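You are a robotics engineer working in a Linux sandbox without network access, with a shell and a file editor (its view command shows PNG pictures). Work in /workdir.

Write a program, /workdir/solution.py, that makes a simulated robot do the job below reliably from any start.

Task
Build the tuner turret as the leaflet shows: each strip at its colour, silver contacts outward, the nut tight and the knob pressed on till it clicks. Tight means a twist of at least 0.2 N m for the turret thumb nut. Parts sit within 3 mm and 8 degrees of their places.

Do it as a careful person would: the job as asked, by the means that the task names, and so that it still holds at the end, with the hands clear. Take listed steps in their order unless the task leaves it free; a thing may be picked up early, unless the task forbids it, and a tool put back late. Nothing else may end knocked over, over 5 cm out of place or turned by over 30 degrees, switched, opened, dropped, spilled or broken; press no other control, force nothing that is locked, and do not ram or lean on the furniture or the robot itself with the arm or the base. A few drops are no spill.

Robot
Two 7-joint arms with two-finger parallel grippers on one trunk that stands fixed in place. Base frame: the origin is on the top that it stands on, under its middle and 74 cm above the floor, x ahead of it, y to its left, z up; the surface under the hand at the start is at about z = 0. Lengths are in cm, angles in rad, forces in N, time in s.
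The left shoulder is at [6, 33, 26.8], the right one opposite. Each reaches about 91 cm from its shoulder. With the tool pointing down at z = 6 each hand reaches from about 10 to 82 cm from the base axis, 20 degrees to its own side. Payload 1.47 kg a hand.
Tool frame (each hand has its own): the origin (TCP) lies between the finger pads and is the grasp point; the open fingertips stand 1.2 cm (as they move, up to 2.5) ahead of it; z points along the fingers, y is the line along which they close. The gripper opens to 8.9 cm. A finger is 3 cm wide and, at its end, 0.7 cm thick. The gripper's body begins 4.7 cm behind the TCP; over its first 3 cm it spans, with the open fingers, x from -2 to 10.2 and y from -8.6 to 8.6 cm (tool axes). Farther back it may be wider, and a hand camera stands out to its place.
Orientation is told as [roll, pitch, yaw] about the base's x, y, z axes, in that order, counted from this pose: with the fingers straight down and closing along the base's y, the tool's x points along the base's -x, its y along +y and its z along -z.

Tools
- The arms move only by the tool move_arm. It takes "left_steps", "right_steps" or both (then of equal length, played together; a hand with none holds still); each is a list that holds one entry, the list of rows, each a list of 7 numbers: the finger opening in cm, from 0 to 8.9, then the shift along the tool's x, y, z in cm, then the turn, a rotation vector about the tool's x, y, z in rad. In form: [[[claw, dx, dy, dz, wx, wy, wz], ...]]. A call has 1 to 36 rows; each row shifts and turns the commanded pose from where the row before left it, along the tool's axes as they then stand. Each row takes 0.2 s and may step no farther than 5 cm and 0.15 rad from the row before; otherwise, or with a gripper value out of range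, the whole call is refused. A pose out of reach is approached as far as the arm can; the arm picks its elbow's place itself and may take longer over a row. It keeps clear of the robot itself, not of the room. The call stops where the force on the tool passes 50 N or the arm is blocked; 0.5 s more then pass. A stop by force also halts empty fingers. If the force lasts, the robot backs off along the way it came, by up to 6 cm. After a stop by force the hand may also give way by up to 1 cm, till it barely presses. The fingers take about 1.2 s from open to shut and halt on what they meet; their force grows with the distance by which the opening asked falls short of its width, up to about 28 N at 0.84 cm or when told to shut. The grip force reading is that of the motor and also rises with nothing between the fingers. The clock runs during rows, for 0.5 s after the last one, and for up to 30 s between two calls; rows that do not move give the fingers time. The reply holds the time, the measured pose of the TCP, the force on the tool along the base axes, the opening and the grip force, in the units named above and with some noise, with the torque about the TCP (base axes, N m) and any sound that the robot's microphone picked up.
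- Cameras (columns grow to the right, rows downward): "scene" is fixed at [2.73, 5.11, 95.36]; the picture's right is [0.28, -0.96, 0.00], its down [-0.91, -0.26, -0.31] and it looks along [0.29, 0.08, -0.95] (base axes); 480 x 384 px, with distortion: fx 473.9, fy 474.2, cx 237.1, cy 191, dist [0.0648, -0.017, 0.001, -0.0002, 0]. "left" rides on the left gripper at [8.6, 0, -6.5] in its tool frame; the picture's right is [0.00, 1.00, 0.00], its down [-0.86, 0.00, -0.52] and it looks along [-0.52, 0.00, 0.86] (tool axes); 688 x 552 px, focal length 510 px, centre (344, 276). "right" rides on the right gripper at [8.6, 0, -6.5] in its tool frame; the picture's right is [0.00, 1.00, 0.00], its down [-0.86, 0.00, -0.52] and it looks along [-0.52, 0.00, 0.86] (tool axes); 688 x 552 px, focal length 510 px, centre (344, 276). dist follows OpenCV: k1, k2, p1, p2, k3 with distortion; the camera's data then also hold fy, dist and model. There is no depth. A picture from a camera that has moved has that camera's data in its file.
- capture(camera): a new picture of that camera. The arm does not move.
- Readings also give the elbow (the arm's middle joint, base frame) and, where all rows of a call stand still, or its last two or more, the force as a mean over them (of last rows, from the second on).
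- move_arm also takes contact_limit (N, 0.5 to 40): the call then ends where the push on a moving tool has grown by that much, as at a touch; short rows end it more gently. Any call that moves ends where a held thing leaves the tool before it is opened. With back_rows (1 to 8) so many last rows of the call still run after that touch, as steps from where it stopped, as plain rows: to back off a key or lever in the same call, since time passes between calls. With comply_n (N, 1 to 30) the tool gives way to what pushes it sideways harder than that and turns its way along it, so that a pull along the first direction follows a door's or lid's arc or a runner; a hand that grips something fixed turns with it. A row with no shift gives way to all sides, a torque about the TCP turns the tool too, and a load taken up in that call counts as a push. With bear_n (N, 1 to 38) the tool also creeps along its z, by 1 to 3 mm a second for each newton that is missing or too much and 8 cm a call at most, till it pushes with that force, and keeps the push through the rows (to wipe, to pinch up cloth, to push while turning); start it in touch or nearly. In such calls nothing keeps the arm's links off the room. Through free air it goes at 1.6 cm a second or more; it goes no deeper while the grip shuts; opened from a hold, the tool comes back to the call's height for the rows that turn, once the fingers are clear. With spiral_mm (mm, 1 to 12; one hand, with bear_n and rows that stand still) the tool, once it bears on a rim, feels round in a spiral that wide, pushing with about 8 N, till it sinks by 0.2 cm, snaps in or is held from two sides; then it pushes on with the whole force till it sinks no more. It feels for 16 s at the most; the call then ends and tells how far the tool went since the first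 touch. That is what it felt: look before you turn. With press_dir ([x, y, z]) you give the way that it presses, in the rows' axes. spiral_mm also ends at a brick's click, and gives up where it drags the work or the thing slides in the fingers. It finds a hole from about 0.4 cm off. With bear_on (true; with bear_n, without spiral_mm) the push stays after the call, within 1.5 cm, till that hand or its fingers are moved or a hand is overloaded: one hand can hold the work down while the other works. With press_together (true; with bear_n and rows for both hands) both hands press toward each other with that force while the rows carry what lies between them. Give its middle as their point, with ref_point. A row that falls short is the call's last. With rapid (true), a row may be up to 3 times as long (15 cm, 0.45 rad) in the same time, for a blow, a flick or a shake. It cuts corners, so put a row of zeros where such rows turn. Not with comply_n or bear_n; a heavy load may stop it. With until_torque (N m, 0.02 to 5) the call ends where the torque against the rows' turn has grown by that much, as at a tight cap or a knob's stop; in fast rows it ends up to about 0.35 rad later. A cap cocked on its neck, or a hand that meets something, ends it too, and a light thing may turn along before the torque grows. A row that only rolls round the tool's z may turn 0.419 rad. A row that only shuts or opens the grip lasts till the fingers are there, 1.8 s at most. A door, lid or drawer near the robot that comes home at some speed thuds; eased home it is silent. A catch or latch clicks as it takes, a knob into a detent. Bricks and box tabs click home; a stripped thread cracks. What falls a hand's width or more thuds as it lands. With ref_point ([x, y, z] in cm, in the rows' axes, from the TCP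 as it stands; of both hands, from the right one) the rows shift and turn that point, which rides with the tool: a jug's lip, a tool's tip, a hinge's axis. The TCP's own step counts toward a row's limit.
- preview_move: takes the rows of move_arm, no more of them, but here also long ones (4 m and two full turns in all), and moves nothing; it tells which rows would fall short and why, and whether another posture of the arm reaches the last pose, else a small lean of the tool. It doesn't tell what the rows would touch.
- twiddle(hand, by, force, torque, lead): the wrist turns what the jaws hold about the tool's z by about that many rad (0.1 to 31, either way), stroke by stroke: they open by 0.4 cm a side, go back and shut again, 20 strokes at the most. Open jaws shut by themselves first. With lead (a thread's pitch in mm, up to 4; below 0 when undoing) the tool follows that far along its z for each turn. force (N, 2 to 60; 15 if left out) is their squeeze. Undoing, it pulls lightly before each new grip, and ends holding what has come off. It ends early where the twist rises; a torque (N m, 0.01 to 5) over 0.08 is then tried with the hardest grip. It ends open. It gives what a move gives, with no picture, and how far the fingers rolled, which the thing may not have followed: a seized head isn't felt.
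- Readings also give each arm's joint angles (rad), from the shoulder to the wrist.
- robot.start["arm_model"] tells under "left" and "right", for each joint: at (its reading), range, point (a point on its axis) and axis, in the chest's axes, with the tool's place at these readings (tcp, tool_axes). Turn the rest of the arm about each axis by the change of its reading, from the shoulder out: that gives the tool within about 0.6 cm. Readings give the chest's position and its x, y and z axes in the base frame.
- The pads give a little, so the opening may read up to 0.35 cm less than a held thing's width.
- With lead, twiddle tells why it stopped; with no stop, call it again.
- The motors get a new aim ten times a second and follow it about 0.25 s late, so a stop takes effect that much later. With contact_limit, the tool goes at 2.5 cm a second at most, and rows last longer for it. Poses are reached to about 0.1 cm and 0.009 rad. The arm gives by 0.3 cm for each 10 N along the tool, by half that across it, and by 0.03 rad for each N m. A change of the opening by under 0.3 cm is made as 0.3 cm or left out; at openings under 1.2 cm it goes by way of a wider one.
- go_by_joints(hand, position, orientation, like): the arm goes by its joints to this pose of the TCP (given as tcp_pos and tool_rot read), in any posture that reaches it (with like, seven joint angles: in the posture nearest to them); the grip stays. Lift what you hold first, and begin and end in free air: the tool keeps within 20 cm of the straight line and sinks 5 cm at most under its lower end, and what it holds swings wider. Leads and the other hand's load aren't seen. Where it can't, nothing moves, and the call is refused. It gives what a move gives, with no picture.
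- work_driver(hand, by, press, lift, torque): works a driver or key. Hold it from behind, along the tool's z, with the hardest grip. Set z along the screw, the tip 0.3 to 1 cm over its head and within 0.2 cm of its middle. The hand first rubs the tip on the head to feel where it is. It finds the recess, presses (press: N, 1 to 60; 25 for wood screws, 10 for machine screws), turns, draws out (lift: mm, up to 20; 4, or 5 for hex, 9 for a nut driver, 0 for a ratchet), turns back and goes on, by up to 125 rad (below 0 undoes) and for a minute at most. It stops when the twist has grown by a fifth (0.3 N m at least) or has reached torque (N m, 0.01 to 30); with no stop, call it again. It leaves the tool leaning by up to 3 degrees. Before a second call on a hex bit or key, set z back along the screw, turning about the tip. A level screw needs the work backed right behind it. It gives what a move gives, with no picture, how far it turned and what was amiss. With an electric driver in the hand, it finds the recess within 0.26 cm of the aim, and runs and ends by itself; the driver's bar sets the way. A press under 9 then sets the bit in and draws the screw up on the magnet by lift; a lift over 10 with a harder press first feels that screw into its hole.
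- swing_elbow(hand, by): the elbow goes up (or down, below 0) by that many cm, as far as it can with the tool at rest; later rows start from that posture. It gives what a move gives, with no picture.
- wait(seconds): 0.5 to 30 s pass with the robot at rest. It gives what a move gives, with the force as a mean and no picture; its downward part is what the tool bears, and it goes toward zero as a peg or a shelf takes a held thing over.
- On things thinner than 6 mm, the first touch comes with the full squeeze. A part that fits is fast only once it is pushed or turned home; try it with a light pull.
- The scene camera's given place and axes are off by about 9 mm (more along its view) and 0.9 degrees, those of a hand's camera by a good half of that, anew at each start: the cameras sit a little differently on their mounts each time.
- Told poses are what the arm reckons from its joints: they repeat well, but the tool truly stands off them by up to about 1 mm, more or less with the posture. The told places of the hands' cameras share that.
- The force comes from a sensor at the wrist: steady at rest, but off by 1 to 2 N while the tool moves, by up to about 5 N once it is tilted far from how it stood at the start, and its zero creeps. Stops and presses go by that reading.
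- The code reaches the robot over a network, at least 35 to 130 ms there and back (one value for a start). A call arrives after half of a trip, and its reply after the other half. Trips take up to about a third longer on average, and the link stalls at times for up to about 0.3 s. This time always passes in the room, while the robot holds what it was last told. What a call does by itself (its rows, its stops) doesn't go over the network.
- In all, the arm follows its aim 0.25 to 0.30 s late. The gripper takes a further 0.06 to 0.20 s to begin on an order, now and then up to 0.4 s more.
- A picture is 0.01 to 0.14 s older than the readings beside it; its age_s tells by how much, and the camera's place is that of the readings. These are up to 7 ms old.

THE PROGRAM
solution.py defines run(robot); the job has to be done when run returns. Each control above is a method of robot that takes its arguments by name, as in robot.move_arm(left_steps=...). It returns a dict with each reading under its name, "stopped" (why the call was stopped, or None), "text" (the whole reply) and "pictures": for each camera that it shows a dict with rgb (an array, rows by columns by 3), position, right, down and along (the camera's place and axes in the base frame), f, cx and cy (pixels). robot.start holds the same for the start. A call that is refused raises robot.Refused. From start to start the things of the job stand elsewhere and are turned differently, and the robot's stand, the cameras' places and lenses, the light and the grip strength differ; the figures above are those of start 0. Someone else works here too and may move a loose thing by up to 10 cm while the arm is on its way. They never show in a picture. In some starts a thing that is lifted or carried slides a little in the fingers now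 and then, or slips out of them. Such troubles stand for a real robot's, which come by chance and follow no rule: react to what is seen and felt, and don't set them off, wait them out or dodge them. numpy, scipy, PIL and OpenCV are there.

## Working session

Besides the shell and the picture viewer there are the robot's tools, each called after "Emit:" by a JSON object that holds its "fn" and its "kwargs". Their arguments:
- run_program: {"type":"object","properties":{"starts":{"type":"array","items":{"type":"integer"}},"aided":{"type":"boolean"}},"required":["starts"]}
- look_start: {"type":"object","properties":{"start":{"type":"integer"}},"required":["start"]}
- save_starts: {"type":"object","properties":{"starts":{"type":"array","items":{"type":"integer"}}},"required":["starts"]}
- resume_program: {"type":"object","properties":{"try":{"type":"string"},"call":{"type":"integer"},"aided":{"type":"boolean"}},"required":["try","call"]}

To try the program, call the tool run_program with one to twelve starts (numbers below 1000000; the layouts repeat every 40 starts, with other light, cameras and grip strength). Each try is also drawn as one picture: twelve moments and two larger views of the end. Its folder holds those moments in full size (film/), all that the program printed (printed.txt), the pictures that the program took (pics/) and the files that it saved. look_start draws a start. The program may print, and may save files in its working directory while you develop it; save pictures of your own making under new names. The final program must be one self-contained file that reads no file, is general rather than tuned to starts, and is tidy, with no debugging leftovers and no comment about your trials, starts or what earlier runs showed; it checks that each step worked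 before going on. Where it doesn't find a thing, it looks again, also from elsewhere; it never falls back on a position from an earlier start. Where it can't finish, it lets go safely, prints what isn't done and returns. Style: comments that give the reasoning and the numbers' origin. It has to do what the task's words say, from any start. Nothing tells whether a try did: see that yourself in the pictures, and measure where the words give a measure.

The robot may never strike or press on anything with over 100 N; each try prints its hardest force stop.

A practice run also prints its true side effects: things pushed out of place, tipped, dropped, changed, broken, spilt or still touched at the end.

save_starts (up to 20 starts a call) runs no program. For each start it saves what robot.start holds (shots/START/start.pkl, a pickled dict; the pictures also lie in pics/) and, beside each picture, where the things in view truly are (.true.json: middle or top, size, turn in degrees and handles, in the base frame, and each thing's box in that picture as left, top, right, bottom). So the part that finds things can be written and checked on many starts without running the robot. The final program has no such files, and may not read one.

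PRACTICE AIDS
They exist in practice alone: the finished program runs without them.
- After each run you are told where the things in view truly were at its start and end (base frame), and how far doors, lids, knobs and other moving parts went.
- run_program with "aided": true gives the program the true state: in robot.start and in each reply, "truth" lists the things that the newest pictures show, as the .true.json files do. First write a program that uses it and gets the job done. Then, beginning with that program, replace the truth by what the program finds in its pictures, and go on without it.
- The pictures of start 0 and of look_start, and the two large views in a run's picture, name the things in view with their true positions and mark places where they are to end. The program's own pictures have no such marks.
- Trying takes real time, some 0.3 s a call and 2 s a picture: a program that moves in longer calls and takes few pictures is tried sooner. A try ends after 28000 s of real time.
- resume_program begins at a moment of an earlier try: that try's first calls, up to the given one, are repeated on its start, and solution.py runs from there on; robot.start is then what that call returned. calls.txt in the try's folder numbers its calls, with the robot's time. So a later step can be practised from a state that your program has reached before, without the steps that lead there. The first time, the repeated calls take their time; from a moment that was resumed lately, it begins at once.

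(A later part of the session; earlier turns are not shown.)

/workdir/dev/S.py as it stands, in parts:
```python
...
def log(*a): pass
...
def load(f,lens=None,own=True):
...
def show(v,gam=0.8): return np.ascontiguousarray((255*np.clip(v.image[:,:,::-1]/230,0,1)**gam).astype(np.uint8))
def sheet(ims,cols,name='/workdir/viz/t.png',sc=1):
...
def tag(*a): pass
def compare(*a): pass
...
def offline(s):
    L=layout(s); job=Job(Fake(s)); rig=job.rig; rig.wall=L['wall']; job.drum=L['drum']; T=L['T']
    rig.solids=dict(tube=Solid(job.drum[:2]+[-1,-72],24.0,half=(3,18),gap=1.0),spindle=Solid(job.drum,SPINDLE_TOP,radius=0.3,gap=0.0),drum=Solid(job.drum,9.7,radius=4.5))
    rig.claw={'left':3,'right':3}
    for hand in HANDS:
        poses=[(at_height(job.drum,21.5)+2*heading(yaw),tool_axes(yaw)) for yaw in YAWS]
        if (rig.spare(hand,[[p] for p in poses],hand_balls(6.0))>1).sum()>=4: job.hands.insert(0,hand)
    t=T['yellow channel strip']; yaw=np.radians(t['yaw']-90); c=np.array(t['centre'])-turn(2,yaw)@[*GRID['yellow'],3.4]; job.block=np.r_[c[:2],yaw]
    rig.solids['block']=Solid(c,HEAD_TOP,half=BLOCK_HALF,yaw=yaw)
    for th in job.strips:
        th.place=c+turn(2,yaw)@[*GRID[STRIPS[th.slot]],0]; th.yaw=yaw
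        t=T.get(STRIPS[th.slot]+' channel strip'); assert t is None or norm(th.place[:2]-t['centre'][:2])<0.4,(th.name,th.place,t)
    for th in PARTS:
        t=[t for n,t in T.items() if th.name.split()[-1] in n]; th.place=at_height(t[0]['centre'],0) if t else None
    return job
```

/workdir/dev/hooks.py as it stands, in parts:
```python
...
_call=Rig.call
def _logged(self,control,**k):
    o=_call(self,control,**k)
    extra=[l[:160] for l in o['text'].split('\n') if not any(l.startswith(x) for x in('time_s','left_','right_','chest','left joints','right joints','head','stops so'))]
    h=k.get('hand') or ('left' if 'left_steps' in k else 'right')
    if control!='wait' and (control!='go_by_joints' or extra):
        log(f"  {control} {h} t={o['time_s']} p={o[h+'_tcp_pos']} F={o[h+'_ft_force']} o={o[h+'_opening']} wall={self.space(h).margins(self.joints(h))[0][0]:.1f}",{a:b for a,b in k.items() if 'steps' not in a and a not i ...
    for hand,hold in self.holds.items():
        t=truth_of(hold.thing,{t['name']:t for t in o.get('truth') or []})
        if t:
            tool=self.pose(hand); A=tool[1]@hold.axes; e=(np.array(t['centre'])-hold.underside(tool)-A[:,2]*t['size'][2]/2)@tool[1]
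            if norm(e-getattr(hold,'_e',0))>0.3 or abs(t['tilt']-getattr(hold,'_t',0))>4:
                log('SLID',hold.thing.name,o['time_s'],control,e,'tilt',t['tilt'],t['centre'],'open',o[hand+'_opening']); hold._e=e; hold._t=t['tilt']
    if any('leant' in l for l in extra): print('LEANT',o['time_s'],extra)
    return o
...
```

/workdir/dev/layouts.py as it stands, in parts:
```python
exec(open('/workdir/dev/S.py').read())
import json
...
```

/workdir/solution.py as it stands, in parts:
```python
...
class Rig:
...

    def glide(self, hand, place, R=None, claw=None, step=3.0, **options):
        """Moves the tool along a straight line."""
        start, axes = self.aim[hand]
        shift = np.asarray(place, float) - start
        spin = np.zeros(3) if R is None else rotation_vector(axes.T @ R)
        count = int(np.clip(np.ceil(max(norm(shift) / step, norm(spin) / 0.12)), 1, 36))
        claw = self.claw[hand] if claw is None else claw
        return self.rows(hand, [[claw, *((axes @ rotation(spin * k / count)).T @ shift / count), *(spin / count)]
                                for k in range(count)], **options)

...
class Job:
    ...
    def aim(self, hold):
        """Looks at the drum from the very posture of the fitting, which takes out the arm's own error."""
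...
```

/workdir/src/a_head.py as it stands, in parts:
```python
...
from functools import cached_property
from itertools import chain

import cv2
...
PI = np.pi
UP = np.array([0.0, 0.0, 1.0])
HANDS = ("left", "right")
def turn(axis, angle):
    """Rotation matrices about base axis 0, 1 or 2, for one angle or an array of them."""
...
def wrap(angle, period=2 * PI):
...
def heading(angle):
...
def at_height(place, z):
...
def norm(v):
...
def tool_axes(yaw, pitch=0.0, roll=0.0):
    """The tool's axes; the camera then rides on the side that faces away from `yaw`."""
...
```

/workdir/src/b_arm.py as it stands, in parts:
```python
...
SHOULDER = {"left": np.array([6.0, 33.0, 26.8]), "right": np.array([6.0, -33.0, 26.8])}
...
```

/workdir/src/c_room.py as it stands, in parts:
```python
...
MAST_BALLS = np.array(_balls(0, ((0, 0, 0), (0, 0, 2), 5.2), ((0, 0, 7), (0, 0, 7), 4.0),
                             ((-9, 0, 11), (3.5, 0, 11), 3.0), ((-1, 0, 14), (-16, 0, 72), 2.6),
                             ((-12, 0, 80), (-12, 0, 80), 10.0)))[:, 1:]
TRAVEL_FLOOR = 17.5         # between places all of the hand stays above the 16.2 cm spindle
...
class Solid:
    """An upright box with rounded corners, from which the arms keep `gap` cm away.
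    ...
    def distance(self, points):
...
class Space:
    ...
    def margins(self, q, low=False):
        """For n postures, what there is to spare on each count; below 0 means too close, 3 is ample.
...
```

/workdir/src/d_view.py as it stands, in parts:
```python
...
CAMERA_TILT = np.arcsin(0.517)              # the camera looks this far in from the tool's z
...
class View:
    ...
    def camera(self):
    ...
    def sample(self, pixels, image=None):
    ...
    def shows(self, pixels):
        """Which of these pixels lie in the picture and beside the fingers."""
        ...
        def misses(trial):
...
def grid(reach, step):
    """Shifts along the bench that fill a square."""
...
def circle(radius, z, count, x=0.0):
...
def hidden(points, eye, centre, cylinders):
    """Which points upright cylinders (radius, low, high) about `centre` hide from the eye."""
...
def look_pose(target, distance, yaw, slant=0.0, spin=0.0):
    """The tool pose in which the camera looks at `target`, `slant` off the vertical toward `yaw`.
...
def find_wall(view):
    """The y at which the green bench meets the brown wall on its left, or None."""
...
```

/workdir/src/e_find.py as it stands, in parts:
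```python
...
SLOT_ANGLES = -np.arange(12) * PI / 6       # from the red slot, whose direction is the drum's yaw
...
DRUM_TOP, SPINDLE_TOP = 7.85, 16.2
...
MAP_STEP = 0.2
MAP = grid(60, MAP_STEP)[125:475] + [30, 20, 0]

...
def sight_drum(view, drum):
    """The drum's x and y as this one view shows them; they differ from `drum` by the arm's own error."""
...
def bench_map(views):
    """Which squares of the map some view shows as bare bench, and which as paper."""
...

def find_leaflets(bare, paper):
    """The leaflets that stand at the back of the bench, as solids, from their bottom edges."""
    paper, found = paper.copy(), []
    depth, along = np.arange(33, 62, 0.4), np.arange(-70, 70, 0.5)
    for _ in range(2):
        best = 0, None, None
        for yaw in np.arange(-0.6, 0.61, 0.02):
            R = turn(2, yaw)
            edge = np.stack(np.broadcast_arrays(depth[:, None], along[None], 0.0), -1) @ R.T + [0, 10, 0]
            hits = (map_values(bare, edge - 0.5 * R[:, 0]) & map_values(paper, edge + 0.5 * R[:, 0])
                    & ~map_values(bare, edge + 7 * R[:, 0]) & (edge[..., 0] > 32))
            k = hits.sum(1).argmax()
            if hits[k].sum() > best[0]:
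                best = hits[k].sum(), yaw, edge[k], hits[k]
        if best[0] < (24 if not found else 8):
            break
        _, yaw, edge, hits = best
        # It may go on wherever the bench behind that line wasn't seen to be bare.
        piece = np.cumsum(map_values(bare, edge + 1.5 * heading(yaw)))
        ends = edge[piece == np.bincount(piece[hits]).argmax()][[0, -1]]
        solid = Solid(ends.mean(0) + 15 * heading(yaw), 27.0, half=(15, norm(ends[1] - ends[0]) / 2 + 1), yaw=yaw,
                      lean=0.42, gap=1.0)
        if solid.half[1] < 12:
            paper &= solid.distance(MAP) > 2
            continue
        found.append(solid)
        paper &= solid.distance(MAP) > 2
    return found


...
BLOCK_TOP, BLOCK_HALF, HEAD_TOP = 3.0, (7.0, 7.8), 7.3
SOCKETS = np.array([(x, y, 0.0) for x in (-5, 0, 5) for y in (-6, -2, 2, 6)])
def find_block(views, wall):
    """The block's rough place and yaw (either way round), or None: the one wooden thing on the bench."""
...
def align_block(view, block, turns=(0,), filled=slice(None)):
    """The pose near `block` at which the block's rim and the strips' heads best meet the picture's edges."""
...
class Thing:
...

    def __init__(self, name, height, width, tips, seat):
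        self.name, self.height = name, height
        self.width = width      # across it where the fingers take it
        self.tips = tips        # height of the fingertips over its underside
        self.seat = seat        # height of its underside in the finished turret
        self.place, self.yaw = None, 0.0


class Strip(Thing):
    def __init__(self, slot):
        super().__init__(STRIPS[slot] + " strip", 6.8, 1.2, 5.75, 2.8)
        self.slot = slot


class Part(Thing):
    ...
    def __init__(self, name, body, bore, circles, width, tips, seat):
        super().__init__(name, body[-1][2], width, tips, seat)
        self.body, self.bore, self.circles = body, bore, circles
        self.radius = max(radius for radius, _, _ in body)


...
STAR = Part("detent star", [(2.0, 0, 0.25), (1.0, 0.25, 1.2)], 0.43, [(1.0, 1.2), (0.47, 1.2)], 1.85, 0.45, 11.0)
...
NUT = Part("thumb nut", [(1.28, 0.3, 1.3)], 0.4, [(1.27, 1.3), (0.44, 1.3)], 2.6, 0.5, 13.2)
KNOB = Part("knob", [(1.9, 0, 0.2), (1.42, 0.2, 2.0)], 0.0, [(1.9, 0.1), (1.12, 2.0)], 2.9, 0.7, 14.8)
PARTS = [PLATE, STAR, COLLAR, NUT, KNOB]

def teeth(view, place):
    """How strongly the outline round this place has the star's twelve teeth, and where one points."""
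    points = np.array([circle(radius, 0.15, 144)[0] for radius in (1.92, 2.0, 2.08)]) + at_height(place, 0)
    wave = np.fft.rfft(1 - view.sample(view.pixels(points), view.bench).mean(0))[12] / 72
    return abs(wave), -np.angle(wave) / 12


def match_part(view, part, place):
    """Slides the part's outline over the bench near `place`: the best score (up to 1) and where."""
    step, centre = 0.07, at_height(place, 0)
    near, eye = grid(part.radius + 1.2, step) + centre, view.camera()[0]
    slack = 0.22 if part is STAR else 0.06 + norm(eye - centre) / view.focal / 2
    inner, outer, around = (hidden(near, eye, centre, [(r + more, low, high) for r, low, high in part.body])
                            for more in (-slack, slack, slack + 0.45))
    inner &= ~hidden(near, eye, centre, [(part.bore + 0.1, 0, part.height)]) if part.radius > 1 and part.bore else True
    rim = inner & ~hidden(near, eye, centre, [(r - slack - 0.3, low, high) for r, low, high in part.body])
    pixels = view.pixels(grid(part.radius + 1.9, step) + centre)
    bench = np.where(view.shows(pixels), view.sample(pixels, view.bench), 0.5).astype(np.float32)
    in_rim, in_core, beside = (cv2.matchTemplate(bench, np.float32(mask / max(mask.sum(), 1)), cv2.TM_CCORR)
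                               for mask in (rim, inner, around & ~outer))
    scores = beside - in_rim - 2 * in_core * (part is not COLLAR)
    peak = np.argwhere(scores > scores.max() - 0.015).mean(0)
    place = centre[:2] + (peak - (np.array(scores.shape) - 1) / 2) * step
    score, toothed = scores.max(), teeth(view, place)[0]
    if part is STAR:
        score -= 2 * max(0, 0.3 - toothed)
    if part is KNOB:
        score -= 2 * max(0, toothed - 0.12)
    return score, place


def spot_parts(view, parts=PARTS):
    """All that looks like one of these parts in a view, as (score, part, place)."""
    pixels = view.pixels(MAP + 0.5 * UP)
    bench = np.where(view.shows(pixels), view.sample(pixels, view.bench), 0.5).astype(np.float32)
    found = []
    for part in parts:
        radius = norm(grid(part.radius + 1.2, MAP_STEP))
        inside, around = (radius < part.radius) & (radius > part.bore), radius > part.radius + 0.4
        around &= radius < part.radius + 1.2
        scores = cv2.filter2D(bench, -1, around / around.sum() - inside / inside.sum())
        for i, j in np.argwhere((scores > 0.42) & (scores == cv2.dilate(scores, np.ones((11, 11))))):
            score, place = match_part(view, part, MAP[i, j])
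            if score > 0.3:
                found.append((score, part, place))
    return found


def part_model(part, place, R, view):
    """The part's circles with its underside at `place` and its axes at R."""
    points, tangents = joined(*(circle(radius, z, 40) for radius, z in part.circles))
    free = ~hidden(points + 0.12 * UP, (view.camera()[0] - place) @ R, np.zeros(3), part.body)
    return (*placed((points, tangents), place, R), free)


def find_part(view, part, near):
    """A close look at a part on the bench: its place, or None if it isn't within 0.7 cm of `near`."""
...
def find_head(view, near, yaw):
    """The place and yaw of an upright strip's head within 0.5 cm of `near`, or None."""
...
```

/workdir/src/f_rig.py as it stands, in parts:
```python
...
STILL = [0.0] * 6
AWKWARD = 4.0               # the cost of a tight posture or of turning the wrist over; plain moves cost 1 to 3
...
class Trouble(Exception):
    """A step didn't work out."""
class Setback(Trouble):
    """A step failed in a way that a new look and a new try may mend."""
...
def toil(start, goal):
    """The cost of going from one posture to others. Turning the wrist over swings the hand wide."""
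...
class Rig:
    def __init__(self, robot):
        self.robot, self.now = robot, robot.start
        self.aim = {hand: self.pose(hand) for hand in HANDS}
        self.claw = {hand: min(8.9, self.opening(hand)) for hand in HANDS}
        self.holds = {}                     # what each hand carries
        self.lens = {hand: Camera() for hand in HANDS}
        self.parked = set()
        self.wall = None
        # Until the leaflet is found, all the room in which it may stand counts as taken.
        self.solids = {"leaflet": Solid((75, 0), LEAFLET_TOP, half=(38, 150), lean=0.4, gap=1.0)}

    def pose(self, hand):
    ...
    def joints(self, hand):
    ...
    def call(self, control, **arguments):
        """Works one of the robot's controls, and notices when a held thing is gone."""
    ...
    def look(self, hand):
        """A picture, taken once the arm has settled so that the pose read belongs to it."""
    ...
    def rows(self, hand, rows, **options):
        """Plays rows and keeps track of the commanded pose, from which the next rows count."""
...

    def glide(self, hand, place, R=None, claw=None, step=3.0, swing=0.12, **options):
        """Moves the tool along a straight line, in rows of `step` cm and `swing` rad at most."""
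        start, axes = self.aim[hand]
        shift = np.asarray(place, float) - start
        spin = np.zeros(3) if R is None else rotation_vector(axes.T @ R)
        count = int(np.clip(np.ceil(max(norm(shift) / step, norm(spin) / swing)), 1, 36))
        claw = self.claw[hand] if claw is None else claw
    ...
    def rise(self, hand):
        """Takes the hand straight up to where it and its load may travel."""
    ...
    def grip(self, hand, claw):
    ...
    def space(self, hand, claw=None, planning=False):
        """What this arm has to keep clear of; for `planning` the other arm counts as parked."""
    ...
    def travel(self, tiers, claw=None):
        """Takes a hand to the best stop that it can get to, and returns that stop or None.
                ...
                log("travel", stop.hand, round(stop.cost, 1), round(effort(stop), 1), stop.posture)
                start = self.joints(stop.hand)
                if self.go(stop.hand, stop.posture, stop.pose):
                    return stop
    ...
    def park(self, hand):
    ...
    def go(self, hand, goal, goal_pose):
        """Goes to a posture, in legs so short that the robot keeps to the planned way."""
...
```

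```bash
cd /workdir && python - <<'E'
p='src/f_rig.py'; s=open(p).read()
s=s.replace('''step=3.0, swing=0.12, **options):
        """Moves the tool along a straight line, in rows of `step` cm and `swing` rad at most."""''','''step=3.0, **options):
        """Moves the tool along a straight line, in rows of `step` cm at most."""''').replace("norm(spin) / swing","norm(spin) / 0.12")
s=s.replace('''        self.parked = set()
''','''        self.parked = set()
        self.busy = "left"                  # the hand that travelled last
''').replace('''                start = self.joints(stop.hand)
''','''                self.busy, start = stop.hand, self.joints(stop.hand)
''')
open(p,'w').write(s)
p='src/e_find.py'; s=open(p).read()
s=s.replace("MAP = grid(60, MAP_STEP)[125:475] + [30, 20, 0]","MAP = grid(64, MAP_STEP)[90:485] + [30, 18, 0]")
s=s.replace('''def find_leaflets''','''LEAFLET_TOP = 30.0          # they are 26.5 cm tall


def find_leaflets''').replace("heading(yaw), 27.0, half","heading(yaw), LEAFLET_TOP, half")
s=s.replace('''        if solid.half[1] < 12:
            paper &= solid.distance(MAP) > 2
            continue
        found.append(solid)
        paper''','''        if solid.half[1] >= 12:
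            found.append(solid)
        paper''')
a=s.index('def teeth'); b=s.index('def match_part')
s=s[:a]+'''def teeth(view, place, ground):
    """How strongly the outline round this place has the star's twelve teeth, and where one points.

    `ground` is a picture in which what lies round the star has the higher values."""
    points = np.array([circle(radius, 0.15, 144)[0] for radius in (1.92, 2.0, 2.08)]) + place
    wave = -np.fft.rfft(view.sample(view.pixels(points), ground).mean(0))[12] / 72
    return abs(wave), -np.angle(wave) / 12


'''+s[b:]
s=s.replace("teeth(view, place)[0]","teeth(view, at_height(place, 0), view.bench)[0]")
a=s.index('def spot_parts'); b=s.index('def part_model')
s=s[:a]+'''def spot_part(view, part):
    """All that looks like this part in a view, as (score, place)."""
    pixels = view.pixels(MAP + 0.5 * UP)
    bench = np.where(view.shows(pixels), view.sample(pixels, view.bench), 0.5).astype(np.float32)
    radius = norm(grid(part.radius + 1.2, MAP_STEP))
    inside = (radius > part.bore) & (radius < part.radius)
    around = (radius > part.radius + 0.4) & (radius < part.radius + 1.2)
    scores = cv2.filter2D(bench, -1, around / around.sum() - inside / inside.sum())
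    peaks = (scores > 0.42) & (scores == cv2.dilate(scores, np.ones((11, 11))))
    return [match_part(view, part, place) for place in MAP[peaks]]


def clutter(view, part, yaw):
    """The share of the ground under the fingers that isn't bare when they take a part at this yaw."""
    ground = grid(2.4, 0.3).reshape(-1, 3)
    ground = ground[np.abs(ground[:, 0]) < 1.9]
    ground[:, 1] += np.sign(ground[:, 1]) * part.width / 2
    ground = ground @ turn(2, yaw).T + part.place
    pixels = view.pixels(ground)
    itself = hidden(ground, view.camera()[0], part.place, [(r + 0.5, low, high) for r, low, high in part.body])
    return np.mean(view.shows(pixels) & ~itself & (view.sample(pixels, view.bench) < 0.5))


'''+s[b:]
s=s.replace('''        self.place, self.yaw = None, 0.0
''','''        self.place, self.yaw = None, 0.0
        self.misses = []        # where it was looked for in vain
''')
s=s.replace('''    def __init__(self, name, height, width, tips, seat):
        self.name, self.height = name, height
''','''    def __init__(self, name, height, radius, width, tips, seat):
        self.name, self.height, self.radius = name, height, radius
''').replace('" strip", 6.8, 1.2,','" strip", 6.8, 0.6, 1.2,')
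s=s.replace('''        super().__init__(name, body[-1][2], width, tips, seat)
        self.body, self.bore, self.circles = body, bore, circles
        self.radius = max(radius for radius, _, _ in body)
''','''        super().__init__(name, body[-1][2], body[0][0], width, tips, seat)
        self.body, self.bore, self.circles = body, bore, circles
        self.view = None        # the picture in which it was found
''')
open(p,'w').write(s)
E
cat > src/g_task.py <<'E'
# ---------------------------------------------------------------------------------------------
# The job.
# ---------------------------------------------------------------------------------------------

FINGER = 2.5                # the fingertips stand this far ahead of the TCP when nearly shut
CARRY = TRAVEL_FLOOR + 0.5  # height of a carried thing's underside
SLOT_RADIUS = 3.3           # from the spindle to the middle of a seated strip's head
YAWS = np.arange(12) * PI / 6
# Close to its own column an arm only gets there with the hand leaning.
PITCHES = ((0.0,), (-0.17, 0.17), (-0.3, 0.3), (-0.45, 0.45))
# Before they are screwed or pressed home, these two rest higher than their seats.
REST = {NUT: 14.0, KNOB: 14.95}
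TIGHT = 0.27                # N m; the task asks for 0.2, and the pads slip on the nut at about 0.33


def grasp_pose(thing, place, yaw, pitch):
    """The tool pose that holds the thing at this place.

    A leaning finger, 3 cm wide, dips one corner; the low parts are taken near that corner."""
    R = tool_axes(yaw, pitch)
    x = np.clip(-3 * pitch, -0.9, 0.9) if isinstance(thing, Part) else 0.0
    return place + (thing.tips + (1.5 - abs(x)) * abs(np.sin(pitch))) * UP - R @ [x, 0, FINGER], R


def plumb_line(place):
    """Places from carrying height straight down to this one."""
    return [at_height(place, z) for z in np.linspace(CARRY, place[2], 3)]


def descent(thing, place, yaw, pitch):
    return [grasp_pose(thing, point, yaw, pitch) for point in plumb_line(place)]


class Hold:
    """How a thing sits in a hand: its underside and its axes in the tool's frame."""

    def __init__(self, thing, hand, tool):
        self.thing, self.hand = thing, hand
        self.origin = thing.place, thing.yaw
        self.offset, self.axes = (thing.place - tool[0]) @ tool[1], tool[1].T @ turn(2, thing.yaw)

    def tool_pose(self, place, yaw):
        R = turn(2, yaw) @ self.axes.T
        return place - R @ self.offset, R

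    def underside(self, tool):
        return tool[0] + tool[1] @ self.offset

    def balls(self):
        points = np.vstack([circle(self.thing.radius, z, 4)[0] for z in np.arange(0.4, self.thing.height, 2)])
        return np.c_[self.offset + points @ self.axes.T, np.full(len(points), 0.4)]


class Job:
    def __init__(self, robot):
        self.rig = Rig(robot)
        self.strips = [Strip(slot) for slot in range(12)]
        self.drum = self.block = None       # x, y and yaw
        self.drums = {}                     # the drum as each calibrated arm reckons it, up to 0.2 cm apart
        self.views = []                     # of the whole bench
        self.done = []

    # ----- Getting to know the bench -----

    def look_at(self, target, distance, yaws, slant, hands=None):
        """A picture of `target` toward one of these yaws, or None if no hand gets there."""
        rig = self.rig
        stop = rig.travel((rig.stops(hands or self.drums or HANDS,
                                     {(yaw, spin): [look_pose(target, distance, yaw, slant, spin)]
                                      for yaw in yaws for spin in spins}, 8.9, cost=spins[-1])
                           for spins in ((0.0,), (-0.8, 0.8), (-1.6, 1.6), (-2.6, 2.6))), 8.9)
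        return stop and rig.look(stop.hand)

    def more_views(self):
        """Yields pictures of the bench piece by piece, for a thing that hasn't been found yet."""
        for x in (22, 6, 38):
            for y in self.rig.wall - np.array([46, 68, 24]):
                view = self.look_at(np.array([x, y, 0]), 40, YAWS, 0.25)
                if view:
                    yield view

    def find(self, name, finder):
        """What the finder makes of the pictures of the bench; more are taken until it succeeds."""
        for extra in chain([[]], ([view] for view in self.more_views())):
            self.views += extra
            found = finder(self.views)
            if found is not None:
                return found
        raise Trouble(f"the {name} wasn't found")

    def prepare(self):
        rig = self.rig
        wall = find_wall(rig.view("left", rig.robot.start["pictures"]["left"]))
        rig.wall = wall or SHOULDER["left"][1] + 15         # while unseen, as close as the arm allows
        tag("survey")
        for hand, y in (("right", -12), ("right", 14), ("left", min(rig.wall - 20, 48))):
            view = self.look_at(np.array([26, y, 0]), 48, (0.5, -0.5, 0, PI / 2, -PI / 2), 0.0, [hand])
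            self.views += [view] if view else []
        rig.wall = wall or self.find("wall", lambda views: find_wall(views[-1]))
        self.drum = self.find("drum", find_drum)
        leaflets = find_leaflets(*bench_map(self.views))
        if leaflets:
            rig.solids = {f"leaflet {k}": solid for k, solid in enumerate(leaflets)}
        # Other jobs stand to the right, with a leaflet each and a picture tube 20 cm tall.
        rig.solids["neighbours"] = Solid(self.drum[:2] + [40, -100], LEAFLET_TOP, half=(46, 50))
        tag("cal")
        for hand in HANDS:
            self.calibrate(hand)
        if not self.drums:
            raise Trouble("no camera made out the drum")
        rig.solids.update(spindle=Solid(self.drum, SPINDLE_TOP, radius=0.3, gap=0.0), drum=Solid(self.drum, 9.7, radius=4.5),
                          base=Solid(self.drum, 1.4, half=(6.8, 6.8), yaw=self.drum[2]))
        self.block = self.find("block of strips", lambda views: find_block(views, rig.wall))
        tag("block")
        self.read_block()

    def calibrate(self, hand):
        """Looks at the drum from all round, with the tool upright as it will be at work."""
        rig, views = self.rig, []
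        stops = rig.stops([hand], {k: [(at_height(self.drum, 21.5) + 2 * heading(yaw), tool_axes(yaw))]
                                   for k, yaw in enumerate(YAWS)}, 6.0)
        sides = np.unique([stop.choice for stop in stops if stop.cost < AWKWARD])
        for count in (4, 3) if len(sides) >= 4 else ():
            for side in sides[np.linspace(4 - count, len(sides), count, endpoint=False).astype(int)]:
                if rig.travel([[stop for stop in stops if stop.choice == side]], 6.0):
                    views.append(rig.look(hand))
            # A view from straight above tells a shift of the camera from a tilt.
            if rig.travel([rig.stops([hand], {(yaw, side): [look_pose(at_height(self.drum, 0) + side * heading(yaw + PI / 2), 30, yaw)]
                                              for yaw in YAWS[sides] for side in (-5, 5)}, 6.0)], 6.0):
                views.append(rig.look(hand))
            drum, support = calibrate(views, self.drum) if len(views) >= 4 else (None, 0)
            if support > 0.5:
                self.drum = self.drums[hand] = drum
                return

    def read_block(self):
        views = [self.look_at(at_height(self.block, 5) + 2 * heading(side), 30, side + np.array([0, 0.3, -0.3]), CAMERA_TILT)
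                 for side in self.block[2] + np.array([0, PI])]
        if None in views:
            raise Trouble("the strips can't be seen from both sides")
        block = np.mean([align_block(view, self.block) for view in views], 0)
        self.block, sockets = read_block(views, block)
        self.rig.solids["block"] = Solid(block, HEAD_TOP, half=BLOCK_HALF, yaw=block[2])
        for strip, socket in zip(self.strips, sockets):
            strip.place = at_height(block, HEAD_TOP - strip.height) + turn(2, self.block[2]) @ SOCKETS[socket]
            strip.yaw = self.block[2]

    def search(self, part, views):
        """Finds a part in these pictures, else round its last place, else anywhere on the bench."""
        last = part.place

        def doubt(place):
            # The job's parts are laid out within 33 cm of the drum; a part that was moved is within 10 of where it was.
            astray = abs(place[1] - self.drum[1]) - 33 if last is None else norm(place - last[:2]) - 12
            return np.clip(0.03 * astray, 0, 0.3) + 0.3 * sum(norm(place - miss[:2]) < 0.6 for miss in part.misses)

        nearby = (self.look_at(last, 36, YAWS[k:k + 4], 0.3) for k in (0, 4, 8) if last is not None)
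        best = -1, None, None
        for batch in chain([views], ([view] for view in chain(nearby, self.more_views()) if view)):
            for view in batch:
                for score, place in spot_part(view, part):
                    if score - doubt(place) > best[0]:
                        best = score - doubt(place), at_height(place, 0), view
            if best[0] > 0.62:
                break
        log("search", part.name, best[:2])
        if best[0] < 0.3:
            raise Trouble(f"the {part.name} wasn't found")
        _, part.place, part.view = best

    # ----- Taking a thing -----

    def seats(self, thing):
        """Where the thing belongs, and the yaws at which it may be put there."""
        if isinstance(thing, Strip):
            angle = self.drum[2] + SLOT_ANGLES[thing.slot]
            return at_height(self.drum, thing.seat) + SLOT_RADIUS * heading(angle), [angle]
        return at_height(self.drum, thing.seat), YAWS

    def grasps(self, thing, hands, goal, goal_yaws):
        """Yields tiers of stops over the thing from which it can be taken and brought to `goal`."""
        rig, strip = self.rig, isinstance(thing, Strip)
        # A strip fits between its neighbours only when it is held by its flanks.
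        turns = (PI, 0.0) if strip else YAWS
        crowding = {angle: 0.0 if strip else 20 * clutter(thing.view, thing, angle) for angle in turns}
        for pitches in PITCHES:
            tier = []
            for hand, pitch in product(hands, pitches):
                starts = rig.stops([hand], {angle: descent(thing, thing.place, thing.yaw + angle, pitch) for angle in turns},
                                   thing.width + 1.8, cost=3 * abs(pitch))
                ends = rig.stops([hand] if starts else [],
                                 {angle: descent(thing, goal, goal_yaws[0] + angle, pitch) for angle in turns}, thing.width + 1)
                for start in starts:
                    onward = [end for end in ends if end.choice == start.choice or not strip]
                    if onward:
                        costs = toil(start.posture, np.array([end.posture for end in onward])) + [end.cost for end in onward]
                        tier.append(start._replace(cost=start.cost + costs.min() - 1 + crowding[start.choice],
                                                   choice=(thing.yaw + start.choice, pitch)))
            yield tier

    def locate(self, thing, view):
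        """Corrects the thing's place by a close look."""
        if isinstance(thing, Strip):
            place = find_head(view, thing.place + (thing.height - 0.15) * UP, thing.yaw)
        else:
            place = find_part(view, thing, thing.place)
        if place is None:
            thing.misses.append(thing.place)
            raise Setback(f"the {thing.name} isn't where it was")
        thing.place = at_height(place, thing.place[2])
        compare(thing)

    def take(self, thing, stop):
        """Takes the thing from this stop above it."""
        rig, hand = self.rig, stop.hand
        log("take", thing.name, hand, stop.choice, thing.place)
        heights = (9.5,) if isinstance(thing, Strip) else (CARRY, 6.0)
        for height in heights if hand in self.drums else ():
            rig.glide(hand, *grasp_pose(thing, thing.place + height * UP, *stop.choice))
            self.locate(thing, rig.look(hand))
        rig.glide(hand, *grasp_pose(thing, thing.place + 2.5 * UP, *stop.choice))
        rig.glide(hand, *grasp_pose(thing, thing.place, *stop.choice), step=0.5, contact_limit=6)
        if norm(rig.pose(hand)[0] - grasp_pose(thing, thing.place, *stop.choice)[0]) > 0.3:
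            raise Setback(f"the fingers met something over the {thing.name}")
        hold = Hold(thing, hand, rig.aim[hand])
        if abs(rig.grip(hand, 0.0) - thing.width) > 0.3:
            raise Setback(f"the fingers missed the {thing.name}")
        rig.holds[hand] = hold
        rig.rise(hand)
        return hold

    def fetch(self, thing):
        """Takes the thing with a hand that can also fit it."""
        rig, claw = self.rig, thing.width + 1.8
        stop = rig.travel(self.grasps(thing, self.drums, *self.seats(thing)), claw)
        if stop:
            return self.take(thing, stop)
        if isinstance(thing, Part):
            # Either hand may first bring it out to a free spot in the middle, where both get at it.
            view = self.look_at(np.array([30, 5, 0]), 45, YAWS, 0.1)
            spot = view and free_spot(view, [30, 5, 0], rig.solids.values())
            view = self.look_at(thing.place, 28, YAWS, 0.35)
            if spot is not None and view:
                self.locate(thing, view)
                stop = rig.travel(self.grasps(thing, HANDS, spot, YAWS), claw)
            if stop:
                self.put_down(self.take(thing, stop), spot, YAWS)
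                raise Setback(f"the {thing.name} has to be taken anew")
        raise Trouble(f"no arm reaches the {thing.name}")

    # ----- Putting it somewhere -----

    def carry(self, hold, place, yaws):
        """Brings the thing over a place; returns the yaw at which it got there, or None."""
        rig = self.rig
        stop = rig.travel([rig.stops([hold.hand], {yaw: [hold.tool_pose(point, yaw) for point in plumb_line(place)] for yaw in yaws})])
        return stop and stop.choice

    def sink(self, hold, place, yaw, slack):
        """Lowers the thing to a place, feeling for the hole where it sticks; tells whether it got there."""
        rig, hand = self.rig, hold.hand
        rig.glide(hand, *hold.tool_pose(place - 0.3 * UP, yaw), step=0.3, contact_limit=5)
        for feel in ({}, {"spiral_mm": 3}, {"spiral_mm": 3}, None):
            there = hold.underside(rig.pose(hand))[2] < place[2] + slack
            if there or feel is None:
                return there
            rig.rows(hand, [[0.0, *STILL]] * 3, bear_n=4, press_dir=(-hold.axes[:, 2]).tolist(), **feel)

    def let_go(self, hold):
        del self.rig.holds[hold.hand]
        self.rig.grip(hold.hand, hold.thing.width + 1.0)
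        self.rig.rise(hold.hand)

    def put_down(self, hold, place, yaws):
        """Sets a part on the bench or a strip into a socket."""
        rig, strip = self.rig, isinstance(hold.thing, Strip)
        yaw = self.carry(hold, place, yaws)
        if yaw is None:
            raise Trouble(f"the {hold.thing.name} can't be put down")
        rig.glide(hold.hand, *hold.tool_pose(place + 3.5 * UP, yaw))
        self.sink(hold, place, yaw, 1.2 if strip else 1.0)
        self.let_go(hold)
        hold.thing.place, hold.thing.yaw = place, yaw if strip else 0.0

    def insert(self, hold):
        """Puts a strip into its slot or a part on the spindle."""
        rig, thing, hand = self.rig, hold.thing, hold.hand
        seat, yaws = self.seats(thing)
        # A strip is let go 1.4 cm early, before the fingers meet its neighbours' heads, and slides home.
        mouth, depth, slack = (DRUM_TOP + 3.5, thing.seat + 1.7, 0.7) if isinstance(thing, Strip) else (
            SPINDLE_TOP + 0.6, REST.get(thing, thing.seat), 0.3)
        yaw = self.carry(hold, seat, yaws)
        for _ in range(0 if yaw is None else 3):
            # Looking at the drum from the very posture of the fitting takes out the arm's own error.
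            view = rig.look(hand)
            compare(thing, hold, rig.pose(hand))
            place = seat + at_height(sight_drum(view, self.drums[hand]) - self.drum[:2], 0)
            rig.glide(hand, *hold.tool_pose(at_height(place, mouth), yaw), step=1.5)
            if self.sink(hold, at_height(place, depth), yaw, slack):
                tool = rig.pose(hand)
                self.let_go(hold)
                return tool
            rig.rise(hand)
        self.put_down(hold, hold.origin[0], [hold.origin[1]] if isinstance(thing, Strip) else YAWS)
        raise Setback(f"the {thing.name} didn't go into place")

    def fit(self, thing):
        rig = self.rig
        if isinstance(thing, Part):
            self.search(thing, self.views)
        for _ in range(8):
            try:
                hold = self.fetch(thing)
                tool = self.insert(hold)
                if thing is STAR:
                    self.true_star(hold.hand, tool)
                elif isinstance(thing, Strip):
                    rig.glide(hold.hand, rig.aim[hold.hand][0] + 3 * rig.aim[hold.hand][1][:, 1])
                    rig.look(hold.hand)
                else:
                    rig.look(hold.hand)
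                return
            except Setback as setback:
                reason = setback
                log("SETBACK", setback)
            if rig.claw[rig.busy] < thing.width + 1:
                rig.grip(rig.busy, thing.width + 1.0)
            rig.rise(rig.busy)
            if isinstance(thing, Part):
                self.search(thing, [rig.look(rig.busy)])
        raise Trouble(reason)

    # ----- Finishing touches -----

    def true_star(self, hand, tool):
        """Turns the star till its teeth point at the strips. Its hub has flats, so any grip turns it a
        little, but not one from the pose `tool` in which it was let go."""
        rig, seat = self.rig, at_height(self.drums[hand], STAR.seat)
        for _ in range(4):
            view = rig.look(hand)
            strength, yaw = teeth(view, seat, np.log(view.image[..., 1] + 5))
            off = wrap(yaw - self.drum[2], PI / 6)
            log("star", strength, np.degrees(off))
            if abs(off) < 0.05:
                return
            rig.glide(hand, tool[0] + 2 * UP, tool[1])
            rig.glide(hand, tool[0] + 0.05 * UP, step=0.5, contact_limit=6)
            rig.grip(hand, 0.0)
            tool = seat + turn(2, -off) @ (tool[0] - seat), turn(2, -off) @ tool[1]
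            rig.glide(hand, tool[0] + 0.05 * UP, tool[1])
            rig.grip(hand, STAR.width + 1.0)
            rig.rise(hand)
        raise Trouble("the detent star doesn't stay in line with the strips")

    def over_spindle(self, thing, height, claw, rolls):
        """Brings an upright hand over the spindle, with room to go down to the thing at `height` and to
        roll by one of `rolls`. Returns the hand, its yaw, that roll and the spindle's place."""
        rig, place = self.rig, at_height(self.drum, height)
        stop = rig.travel((rig.stops(self.drums, {(yaw, roll): descent(thing, place, yaw, 0.0) for yaw in YAWS}, claw, k, roll)
                           for k, roll in enumerate(rolls)), claw)
        if stop is None:
            raise Trouble(f"no hand gets straight over the {thing.name}")
        return stop.hand, *stop.choice, sight_drum(rig.look(stop.hand), self.drums[stop.hand])

    def tighten(self):
        """Runs the nut down its six turns with a light grip, then pulls it tight with the hardest."""
        rig, claw, height = self.rig, NUT.width + 1.2, REST[NUT]
        hand, yaw, roll, centre = self.over_spindle(NUT, NUT.seat, claw, (2.4, 1.2))
        wanted, firm, seated = TIGHT, 0, False
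        for _ in range(int(55 / roll) + 10):
            rig.glide(hand, *grasp_pose(NUT, at_height(centre, height), yaw, 0.0), claw=claw, step=1.0)
            if not seated:
                seated = rig.call("twiddle", hand=hand, by=roll, force=15, torque=0.08, lead=1.25)["stopped"]
                rig.aim[hand] = rig.pose(hand)
                height = max(NUT.seat, height - 0.125 * roll / (2 * PI))
                continue
            rig.grip(hand, 0.0)
            # The torque is counted from the grip's own, so it has to be reached three times.
            if rig.rows(hand, [[0.0, 0, 0, 0, 0, 0, 0.05]] * 20, until_torque=wanted)["stopped"]:
                firm += 1
            else:
                wanted, seated = max(0.23, wanted - 0.02), firm > 0
            rig.grip(hand, claw)
            if firm == 3:
                break
        rig.rise(hand)
        if firm < 3:
            raise Trouble("the thumb nut didn't get tight")

    def press_knob(self):
        """Presses on the middle of the knob with the fingers shut, harder each time, until it clicks."""
        rig = self.rig
        hand, _, _, centre = self.over_spindle(KNOB, KNOB.seat + KNOB.height - KNOB.tips, 0.0, (0.0,))
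        rig.glide(hand, at_height(centre, KNOB.seat + KNOB.height - 0.3 + FINGER), step=0.2, contact_limit=4)
        clicked = any("heard: snap" in rig.rows(hand, [[0.0, *STILL]] * 15, bear_n=force)["text"] for force in (28, 33, 38))
        rig.rise(hand)
        if not clicked:
            raise Trouble("the knob didn't click")

    def build(self):
        """The leaflet's steps: the strips by their numbers, then the stack on the spindle."""
        self.prepare()
        for thing in self.strips + PARTS:
            tag(thing.name)
            self.fit(thing)
            if thing is NUT:
                self.tighten()
            if thing is KNOB:
                self.press_knob()
            self.done.append(thing)

    def withdraw(self):
        for hold in list(self.rig.holds.values()):
            self.put_down(hold, hold.origin[0], [hold.origin[1]] if isinstance(hold.thing, Strip) else YAWS)
        for hand in HANDS:
            self.rig.rise(hand)
            self.rig.park(hand)


def run(robot):
    job = Job(robot)
    try:
        job.build()
    except Trouble as trouble:
        print(f"Stopped: {trouble}. Not done:", ", ".join(thing.name for thing in job.strips + PARTS if thing not in job.done))
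    try:
        job.withdraw()
    except Trouble as trouble:
        print(f"The arms aren't put away: {trouble}.")
E
python - <<'E'
p='/workdir/src/a_head.py'; s=open(p).read()
s=s.replace("import chain\n","import chain, product\n"); open(p,'w').write(s)
p='/workdir/src/e_find.py'; s=open(p).read()
s=s.replace('''LEAFLET_TOP =''','''def free_spot(view, near, solids):
    """The place nearest to `near` with 6 cm of bare bench round it and 9 cm to anything tall, or None."""
    free = cv2.distanceTransform(bench_map([view])[0].astype(np.uint8), cv2.DIST_L2, 5) * MAP_STEP > 6
    for solid in solids:
        free &= solid.distance(MAP + 2 * UP) > 9 if solid.top > 2 else True
    return MAP[free][norm(MAP[free] - near).argmin()] if free.any() else None


LEAFLET_TOP =''',1); open(p,'w').write(s)
p='/workdir/dev/S.py'; s=open(p).read()
a=s.index("    rig.solids=dict("); b=s.index("    t=T['yellow")
s=s[:a]+'''    rig.solids=dict(n=Solid(job.drum[:2]+[40,-100],LEAFLET_TOP,half=(46,50)),spindle=Solid(job.drum,SPINDLE_TOP,radius=0.3,gap=0.0),drum=Solid(job.drum,9.7,radius=4.5))
    rig.claw={'left':3,'right':3}
    for hand in HANDS:
        st=rig.stops([hand],{k:[(at_height(job.drum,21.5)+2*heading(yaw),tool_axes(yaw))] for k,yaw in enumerate(YAWS)},6.0)
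        if len({s.choice for s in st if s.cost<AWKWARD})>=4: job.drums[hand]=job.drum
'''+s[b:]
open(p,'w').write(s)
p='/workdir/dev/hooks.py'; s=open(p).read()
s=s.replace("if norm(e-getattr(hold,'_e',0))>0.3 or abs(t['tilt']-getattr(hold,'_t',0))>4:","dt=t['tilt']-np.degrees(np.arccos(np.clip(A[2,2],-1,1)))\n            if norm(e-getattr(hold,'_e',0))>0.25 or abs(dt-getattr(hold,'_t',0))>3:")
s=s.replace("'tilt',t['tilt'],t['centre'],'open',o[hand+'_opening']); hold._e=e; hold._t=t['tilt']","'dtilt',round(dt),t['centre'],'open',o[hand+'_opening']); hold._e=e; hold._t=dt")
s=s.replace("""    o=_call(self,control,**k)
""","""    try: o=_call(self,control,**k)
    except Setback:
        log('LOST in',control,self.now['time_s'],self.now['stopped'],[l[:160] for l in self.now['text'].split('\\n') if 'heard' in l]); raise
""")
s=s.replace(""" wall={self.space(h).margins(self.joints(h))[0][0]:.1f}""","")
s=s.replace("if a not in('like'","if a not in('press_dir','like'").replace("a not in('like'","a not in('press_dir','like'")
open(p,'w').write(s)
E
cat > /tmp/reach.py <<'E'
exec(open('dev/S.py').read())
import time
def clutter(*a): return 0
for s in map(int,sys.argv[1:]):
    t=time.time(); job=offline(s); rig=job.rig; out=[]
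    def best(gen):
        st=[]
        for tier in gen:
            st+=tier
            if st and min(x.cost for x in st)<AWKWARD: break
        return min(st,key=lambda x:x.cost) if st else None
    for th in job.strips+PARTS:
        if th.place is None: out.append('?'); continue
        b=best(job.grasps(th,job.drums,*job.seats(th)))
        if b is None and th in PARTS:
            b=best(job.grasps(th,HANDS,np.array([30,5,0.]),YAWS)); out.append('RELAY'+str(th.place[:2]))
        out.append('NONE' if b is None else f"{b.hand[0]}{b.choice[1]*10:+.0f}"+('' if b.cost<AWKWARD else f'!{b.cost:.0f}'))
    sides=[]
    for side in job.block[2]+np.array([0,PI]):
        b=best(rig.stops(job.drums,{(yaw,spin):[look_pose(at_height(job.block,5)+2*heading(side),30,yaw,CAMERA_TILT,spin)] for yaw in side+np.array([0,.3,-.3]) for spin in spins},8.9,cost=spins[-1]) for spins in ((0.0,),(-0.8,0.8),(-1.6,1.6),(-2.6,2.6)))
        sides.append(b and round(b.cost,1))
    b=best(rig.stops(job.drums,{(yaw,roll):descent(NUT,at_height(job.drum,13.2),yaw,0.) for yaw in YAWS},3.8,k,roll) for k,roll in enumerate((2.4,1.2)))
    print(s,job.drum[:2],''.join(h[0] for h in job.drums),' '.join(out),'blk',*sides,'nut',b and (round(float(b.cost),1),b.choice[1]),f'{time.time()-t:.0f}s',flush=True)
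E
export OMP_NUM_THREADS=1; (python /tmp/reach.py $(seq 0 19) > /tmp/r1.txt 2>&1 &) ; timeout 570 python /tmp/reach.py $(seq 20 39) > /tmp/r2.txt 2>&1; cat /tmp/r1.txt /tmp/r2.txt
```

```text
0 [27.  8.] lr l+0 l+0 l+0 l+0 l-2 l+0 l+0 l+0 l+0 l+0 l+0 l-2 r+0 r+0 r+0 l+0 ? blk 0.0 0.4 nut (0.0, 2.4) 27s
1 [22.  3.] lr l+0 l-3 l+0 l+0 l+0 l+0 l+0 r+0 l+0 l+0 l+0 l+0 l+0 r+0 ? l+0 l+0 blk 0.0 0.0 nut (0.0, 2.4) 25s
2 [27. 28.] lr l+0 l+0 l+0 l+0 l+0 l+0 l+0 l+0 l+0 l+0 l+0 l+0 l+0 l+0 l+0 ? l+0 blk 0.0 0.0 nut (0.0, 2.4) 15s
3 [22.  3.] lr l+0 l+0 l+0 l+0 r+0 l+0 l+0 r+0 l+0 l+0 l+0 l+0 r+0 r+0 r-4 l+0 ? blk 0.0 0.0 nut (0.0, 2.4) 40s
4 [27. 28.] lr l+0 l+0 l+0 l+0 l+0 l+0 l+0 l+0 l+0 l+0 l+0 l+0 l+0 l+0 l+0 l-2 l+0 blk 0.0 0.0 nut (0.0, 2.4) 32s
5 [27.  8.] lr l+0 l-2 l+0 l+0 l+0 l+0 l-2 l+0 l+0 l+0 l+0 l-2 l+0 r+0 l+0 l+0 ? blk 0.0 None nut (0.0, 2.4) 34s
6 [27. 28.] lr l+0 l+0 l+0 l+0 l+0 l+0 l+0 l+0 l+0 l+0 l+0 l+0 r+0 l+0 l+0 l+0 ? blk 0.0 0.0 nut (0.0, 2.4) 24s
7 [27.  8.] lr l+0 l-4 l+0 l+0 l+0 l+0 l-4 l+0 l+0 l+0 l+0 l-2 l+0 r+0 l+0 r-2 l+0 blk 0.0 1.5 nut (0.0, 2.4) 48s
8 [27.  8.] lr l+0 l-2 l+0 l+0 l+0 l+0 l-2 l+0 l+0 l+0 l+0 l+0 r+0 r+0 r+0 r+0 ? blk 0.0 0.8 nut (0.0, 2.4) 31s
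9 [27. 18.] lr l+0 l+0 l+0 l+0 l+0 l+0 l+0 l+0 l+0 l+0 l+0 l+0 l+0 r+0 r+0 l+0 ? blk 0.0 0.0 nut (0.0, 2.4) 23s
10 [22.  3.] lr r+0 l-3 l+0 l+0 l+0 l+0 l+0 r+0 r+0 l+0 l+0 l+0 r+0 r+0 r+0 l-2 ? blk 0.0 0.6 nut (0.0, 2.4) 37s
11 [27.  8.] lr l+0 l+0 l+0 l+0 l+0 l+0 l+0 l+0 l+0 l+0 l+0 l+0 r+0 r+0 l+0 r+0 ? blk 0.0 0.1 nut (0.0, 2.4) 28s
12 [27.  8.] lr l+0 l+0 l+0 l+0 l+0 l+0 l+0 l+0 l+0 l+0 l+0 l+0 r+0 l+0 r-3 l+0 ? blk 0.0 0.0 nut (0.0, 2.4) 31s
13 [27. 28.] lr l+0 l+0 l+0 l+0 l-2 l+0 l+0 l+0 l+0 l+0 l+0 l+0 l+0 l+0 ? ? l+0 blk 0.0 0.3 nut (0.0, 2.4) 17s
14 [27.  8.] lr l+0 l-2 l+0 l+0 l+0 l+0 l-2 l+0 l+0 l+0 l+0 l+0 l+0 r+0 r+0 l-2 ? blk 0.0 5.1 nut (0.0, 2.4) 39s
15 [27.  8.] lr l+0 l+0 l+0 l+0 l+0 l+0 l+0 l+0 l+0 l+0 l+0 l+0 r+0 l+0 l+0 l+0 ? blk 0.0 0.0 nut (0.0, 2.4) 27s
16 [22.  3.] lr l+0 l+2 l+0 l+0 l+0 l+0 l+0 r+0 l+0 l+0 l+0 l+0 l-4 r+0 r+0 l+0 ? blk 0.0 0.0 nut (0.0, 2.4) 49s
17 [22.  3.] lr r+0 l-3 l+0 l+0 l+0 l+0 l+0 l+0 r+0 l+0 l+0 l+0 r+0 r+0 r+0 l+0 ? blk 0.0 0.3 nut (0.0, 2.4) 30s
20 [22.  3.] lr r+0 l-3 l+0 l+0 l+0 l+0 l+0 l+0 r+0 l+0 l+0 l+0 r+0 r+0 l-2 r+0 ? blk 0.0 0.6 nut (0.0, 2.4) 32s
21 [22.  3.] lr r+0 l-3 l+0 l+0 r+0 l+0 l+0 r+0 l+0 l+0 l+0 l+0 r+0 r+0 l+0 l+0 ? blk 0.0 0.6 nut (0.0, 2.4) 25s
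22 [22.  3.] lr l+0 l-3 l+0 l+0 r+0 l+0 l+0 r+0 l+0 l+0 l+0 l+0 r+0 r+0 r+0 RELAY[9.4 2.8] NONE ? blk 0.0 0.4 nut (0.0, 2.4) 51s
23 [27.  8.] lr l+0 l-4 l+0 l+0 l+0 l+0 r-4 l+0 r+0 l+0 l+0 l+0 r+0 r+0 l+0 r-3 ? blk 0.0 0.8 nut (0.0, 2.4) 42s
24 [22.  8.] lr l+0 l+0 l+0 l+0 l+0 l+0 l+0 l+0 l+0 l+0 l+0 l+0 r+0 l+0 l+0 r+0 ? blk 0.0 0.0 nut (0.0, 2.4) 33s
25 [27. 13.] lr l+0 l-4 l+0 l+0 l+0 l+0 l-2 l+0 l+0 l+0 l+0 l+0 r+0 l+0 l+0 r+0 ? blk 0.0 0.8 nut (0.0, 2.4) 29s
26 [27.  8.] lr l+0 l+0 l+0 l+0 l+0 l+0 l+0 l+0 l+0 l+0 l+0 l+0 r+0 l+0 l+0 r+0 ? blk 0.0 0.4 nut (0.0, 2.4) 33s
27 [22.  8.] lr l+0 l-4 l+0 l+0 l-2 l+0 r-4 l+0 l+0 l+0 l+0 r-4 r+0 l+0 r+0 r+0 l+0 blk 0.0 None nut (0.0, 2.4) 37s
28 [27.  8.] lr l+0 l+0 l+0 l+0 l+0 l+0 l+0 l+0 l+0 l+0 l+0 l+0 r+0 r+0 r+0 r+0 ? blk 0.0 0.0 nut (0.0, 2.4) 28s
29 [22. 13.] lr l+0 l+0 l+0 l+0 l+0 l+0 l+0 l+0 l+0 l+0 l+0 l+0 r+0 l+0 l+0 r+0 ? blk 0.0 None nut (0.0, 2.4) 25s
30 [27.  8.] lr l+0 l+0 l+0 l+0 l+0 l+0 l+0 l+0 l+0 l+0 l+0 l+0 r+0 r+0 l+0 l+0 ? blk 0.0 0.0 nut (0.0, 2.4) 28s
31 [27.  8.] lr l+0 l-4!6 l+0 l+0 l+0 l+0 l-4!5 l+0 l+0 l+0 l+0 l+0 r+0 l+0 r+0 l-2 r+0 blk 0.0 1.1 nut (0.0, 2.4) 39s
32 [27.  8.] lr l+0 l+0 l+0 l+0 l+0 l+0 l+0 l+0 l+0 l+0 l+0 l+0 r+0 RELAY[9.  1.5] NONE ? l+0 l-2 blk 0.0 0.0 nut (0.0, 2.4) 51s
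33 [22. 33.] l l-4 l-2 l+2 l+0 l+0 l+0 l+0 l+0 l+0 l+0 l+2 l-2 l+0 l+0 ? l+0 l+0 blk 0.0 0.0 nut (0.7, 2.4) 15s
34 [27.  8.] lr l+0 l+0 l+0 l+0 l+0 l+0 l+0 l+0 l+0 l+0 l+0 l+0 r+0 r+0 r+0 r+0 ? blk 0.0 0.2 nut (0.0, 2.4) 31s
35 [27. 28.] lr l+0 l+0 l+0 l+0 l-3!6 l+0 l+0 l+0 l+0 l+0 l+0 l+0 l+0 l+0 ? l+0 l+0 blk 0.0 0.5 nut (0.0, 2.4) 24s
36 [27.  8.] lr l+0 l+0 l+0 l+0 l+0 l+0 l+0 l+0 l+0 l+0 l+0 l+0 l+0 r+0 r+0 l+0 ? blk 0.0 1.7 nut (0.0, 2.4) 29s
```

```bash
cd /workdir && cat /tmp/r1.txt | tail -2; cat > /tmp/mast.py <<'E'
exec(open('dev/S.py').read())
ims=[]
for f in sorted(_g.glob('runs/01[5678]*/v*.png')):
    if 'strip' in f: continue
    d=pickle.load(open(f[:-4]+'.pkl','rb')); p=d['pic']; A=np.array([p['right'],p['down'],p['along']]); 
    l=(np.array([[0,0,0],[3,0,12.]])-p['position'])@A.T; px=l[:,:2]/l[:,2:]*510+[344,276]
    if (l[:,2]>5).all() and (px>30).all() and (px[:,0]<660).all() and (px[:,1]<420).all(): ims.append((l[0,2],f,np.round(p['position'])))
ims.sort(key=lambda x:x[0])
for i in ims[:14]: print(i)
E
python /tmp/mast.py
```

```text
17 [22.  3.] lr r+0 l-3 l+0 l+0 l+0 l+0 l+0 l+0 r+0 l+0 l+0 l+0 r+0 r+0 r+0 l+0 ? blk 0.0 0.3 nut (0.0, 2.4) 30s
18 [27.  8.] lr l+0 l+0 l+0 l+0 l+0 l+0 l+0 l+0 l+0 l+0 l+0 l+0 r+0 r+0 r+0 l+0 ? blk 0.0 0.0 nut (0.0, 2.4) 34s
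(np.float64(26.572059), 'runs/016_start1/v018_right_plate.png', array([ -6., -10.,  28.]))
(np.float64(39.002672000000004), 'runs/018_start1/v019_left_orange.png', array([29., -1., 30.]))
```

```bash
cd /workdir && cat > /tmp/mast.py <<'E'
exec(open('dev/S.py').read())
ims=[]
for f in ['runs/016_start1/v018_right_plate.png','runs/018_start1/v019_left_orange.png']:
    v=load(f); im=show(v,0.55)
    for b in MAST_BALLS:
        c=v.camera(); d=(b[:3]-c[0])@c[1][:,2]
        if d>8: cv2.circle(im,tuple(v.pixels(b[:3]).round().astype(int)),int(510*b[3]/d),(0,255,0),1)
    ims.append(im)
im=cv2.imread('shots/22/pics/000_scene.png') if _g.glob('shots/22/pics/000_scene.png') else start(22)['pictures']['scene']['rgb'][:,:,::-1]
ims.append(np.ascontiguousarray((255*(cv2.resize(im,(688,552))/255)**0.7).astype(np.uint8)))
ims.append(np.ascontiguousarray((255*(cv2.resize(start(32)['pictures']['scene']['rgb'][:,:,::-1],(688,552))/255)**0.7).astype(np.uint8)))
sheet(ims,2,sc=0.9)
E
python /tmp/mast.py
```

```text
(no output)
```

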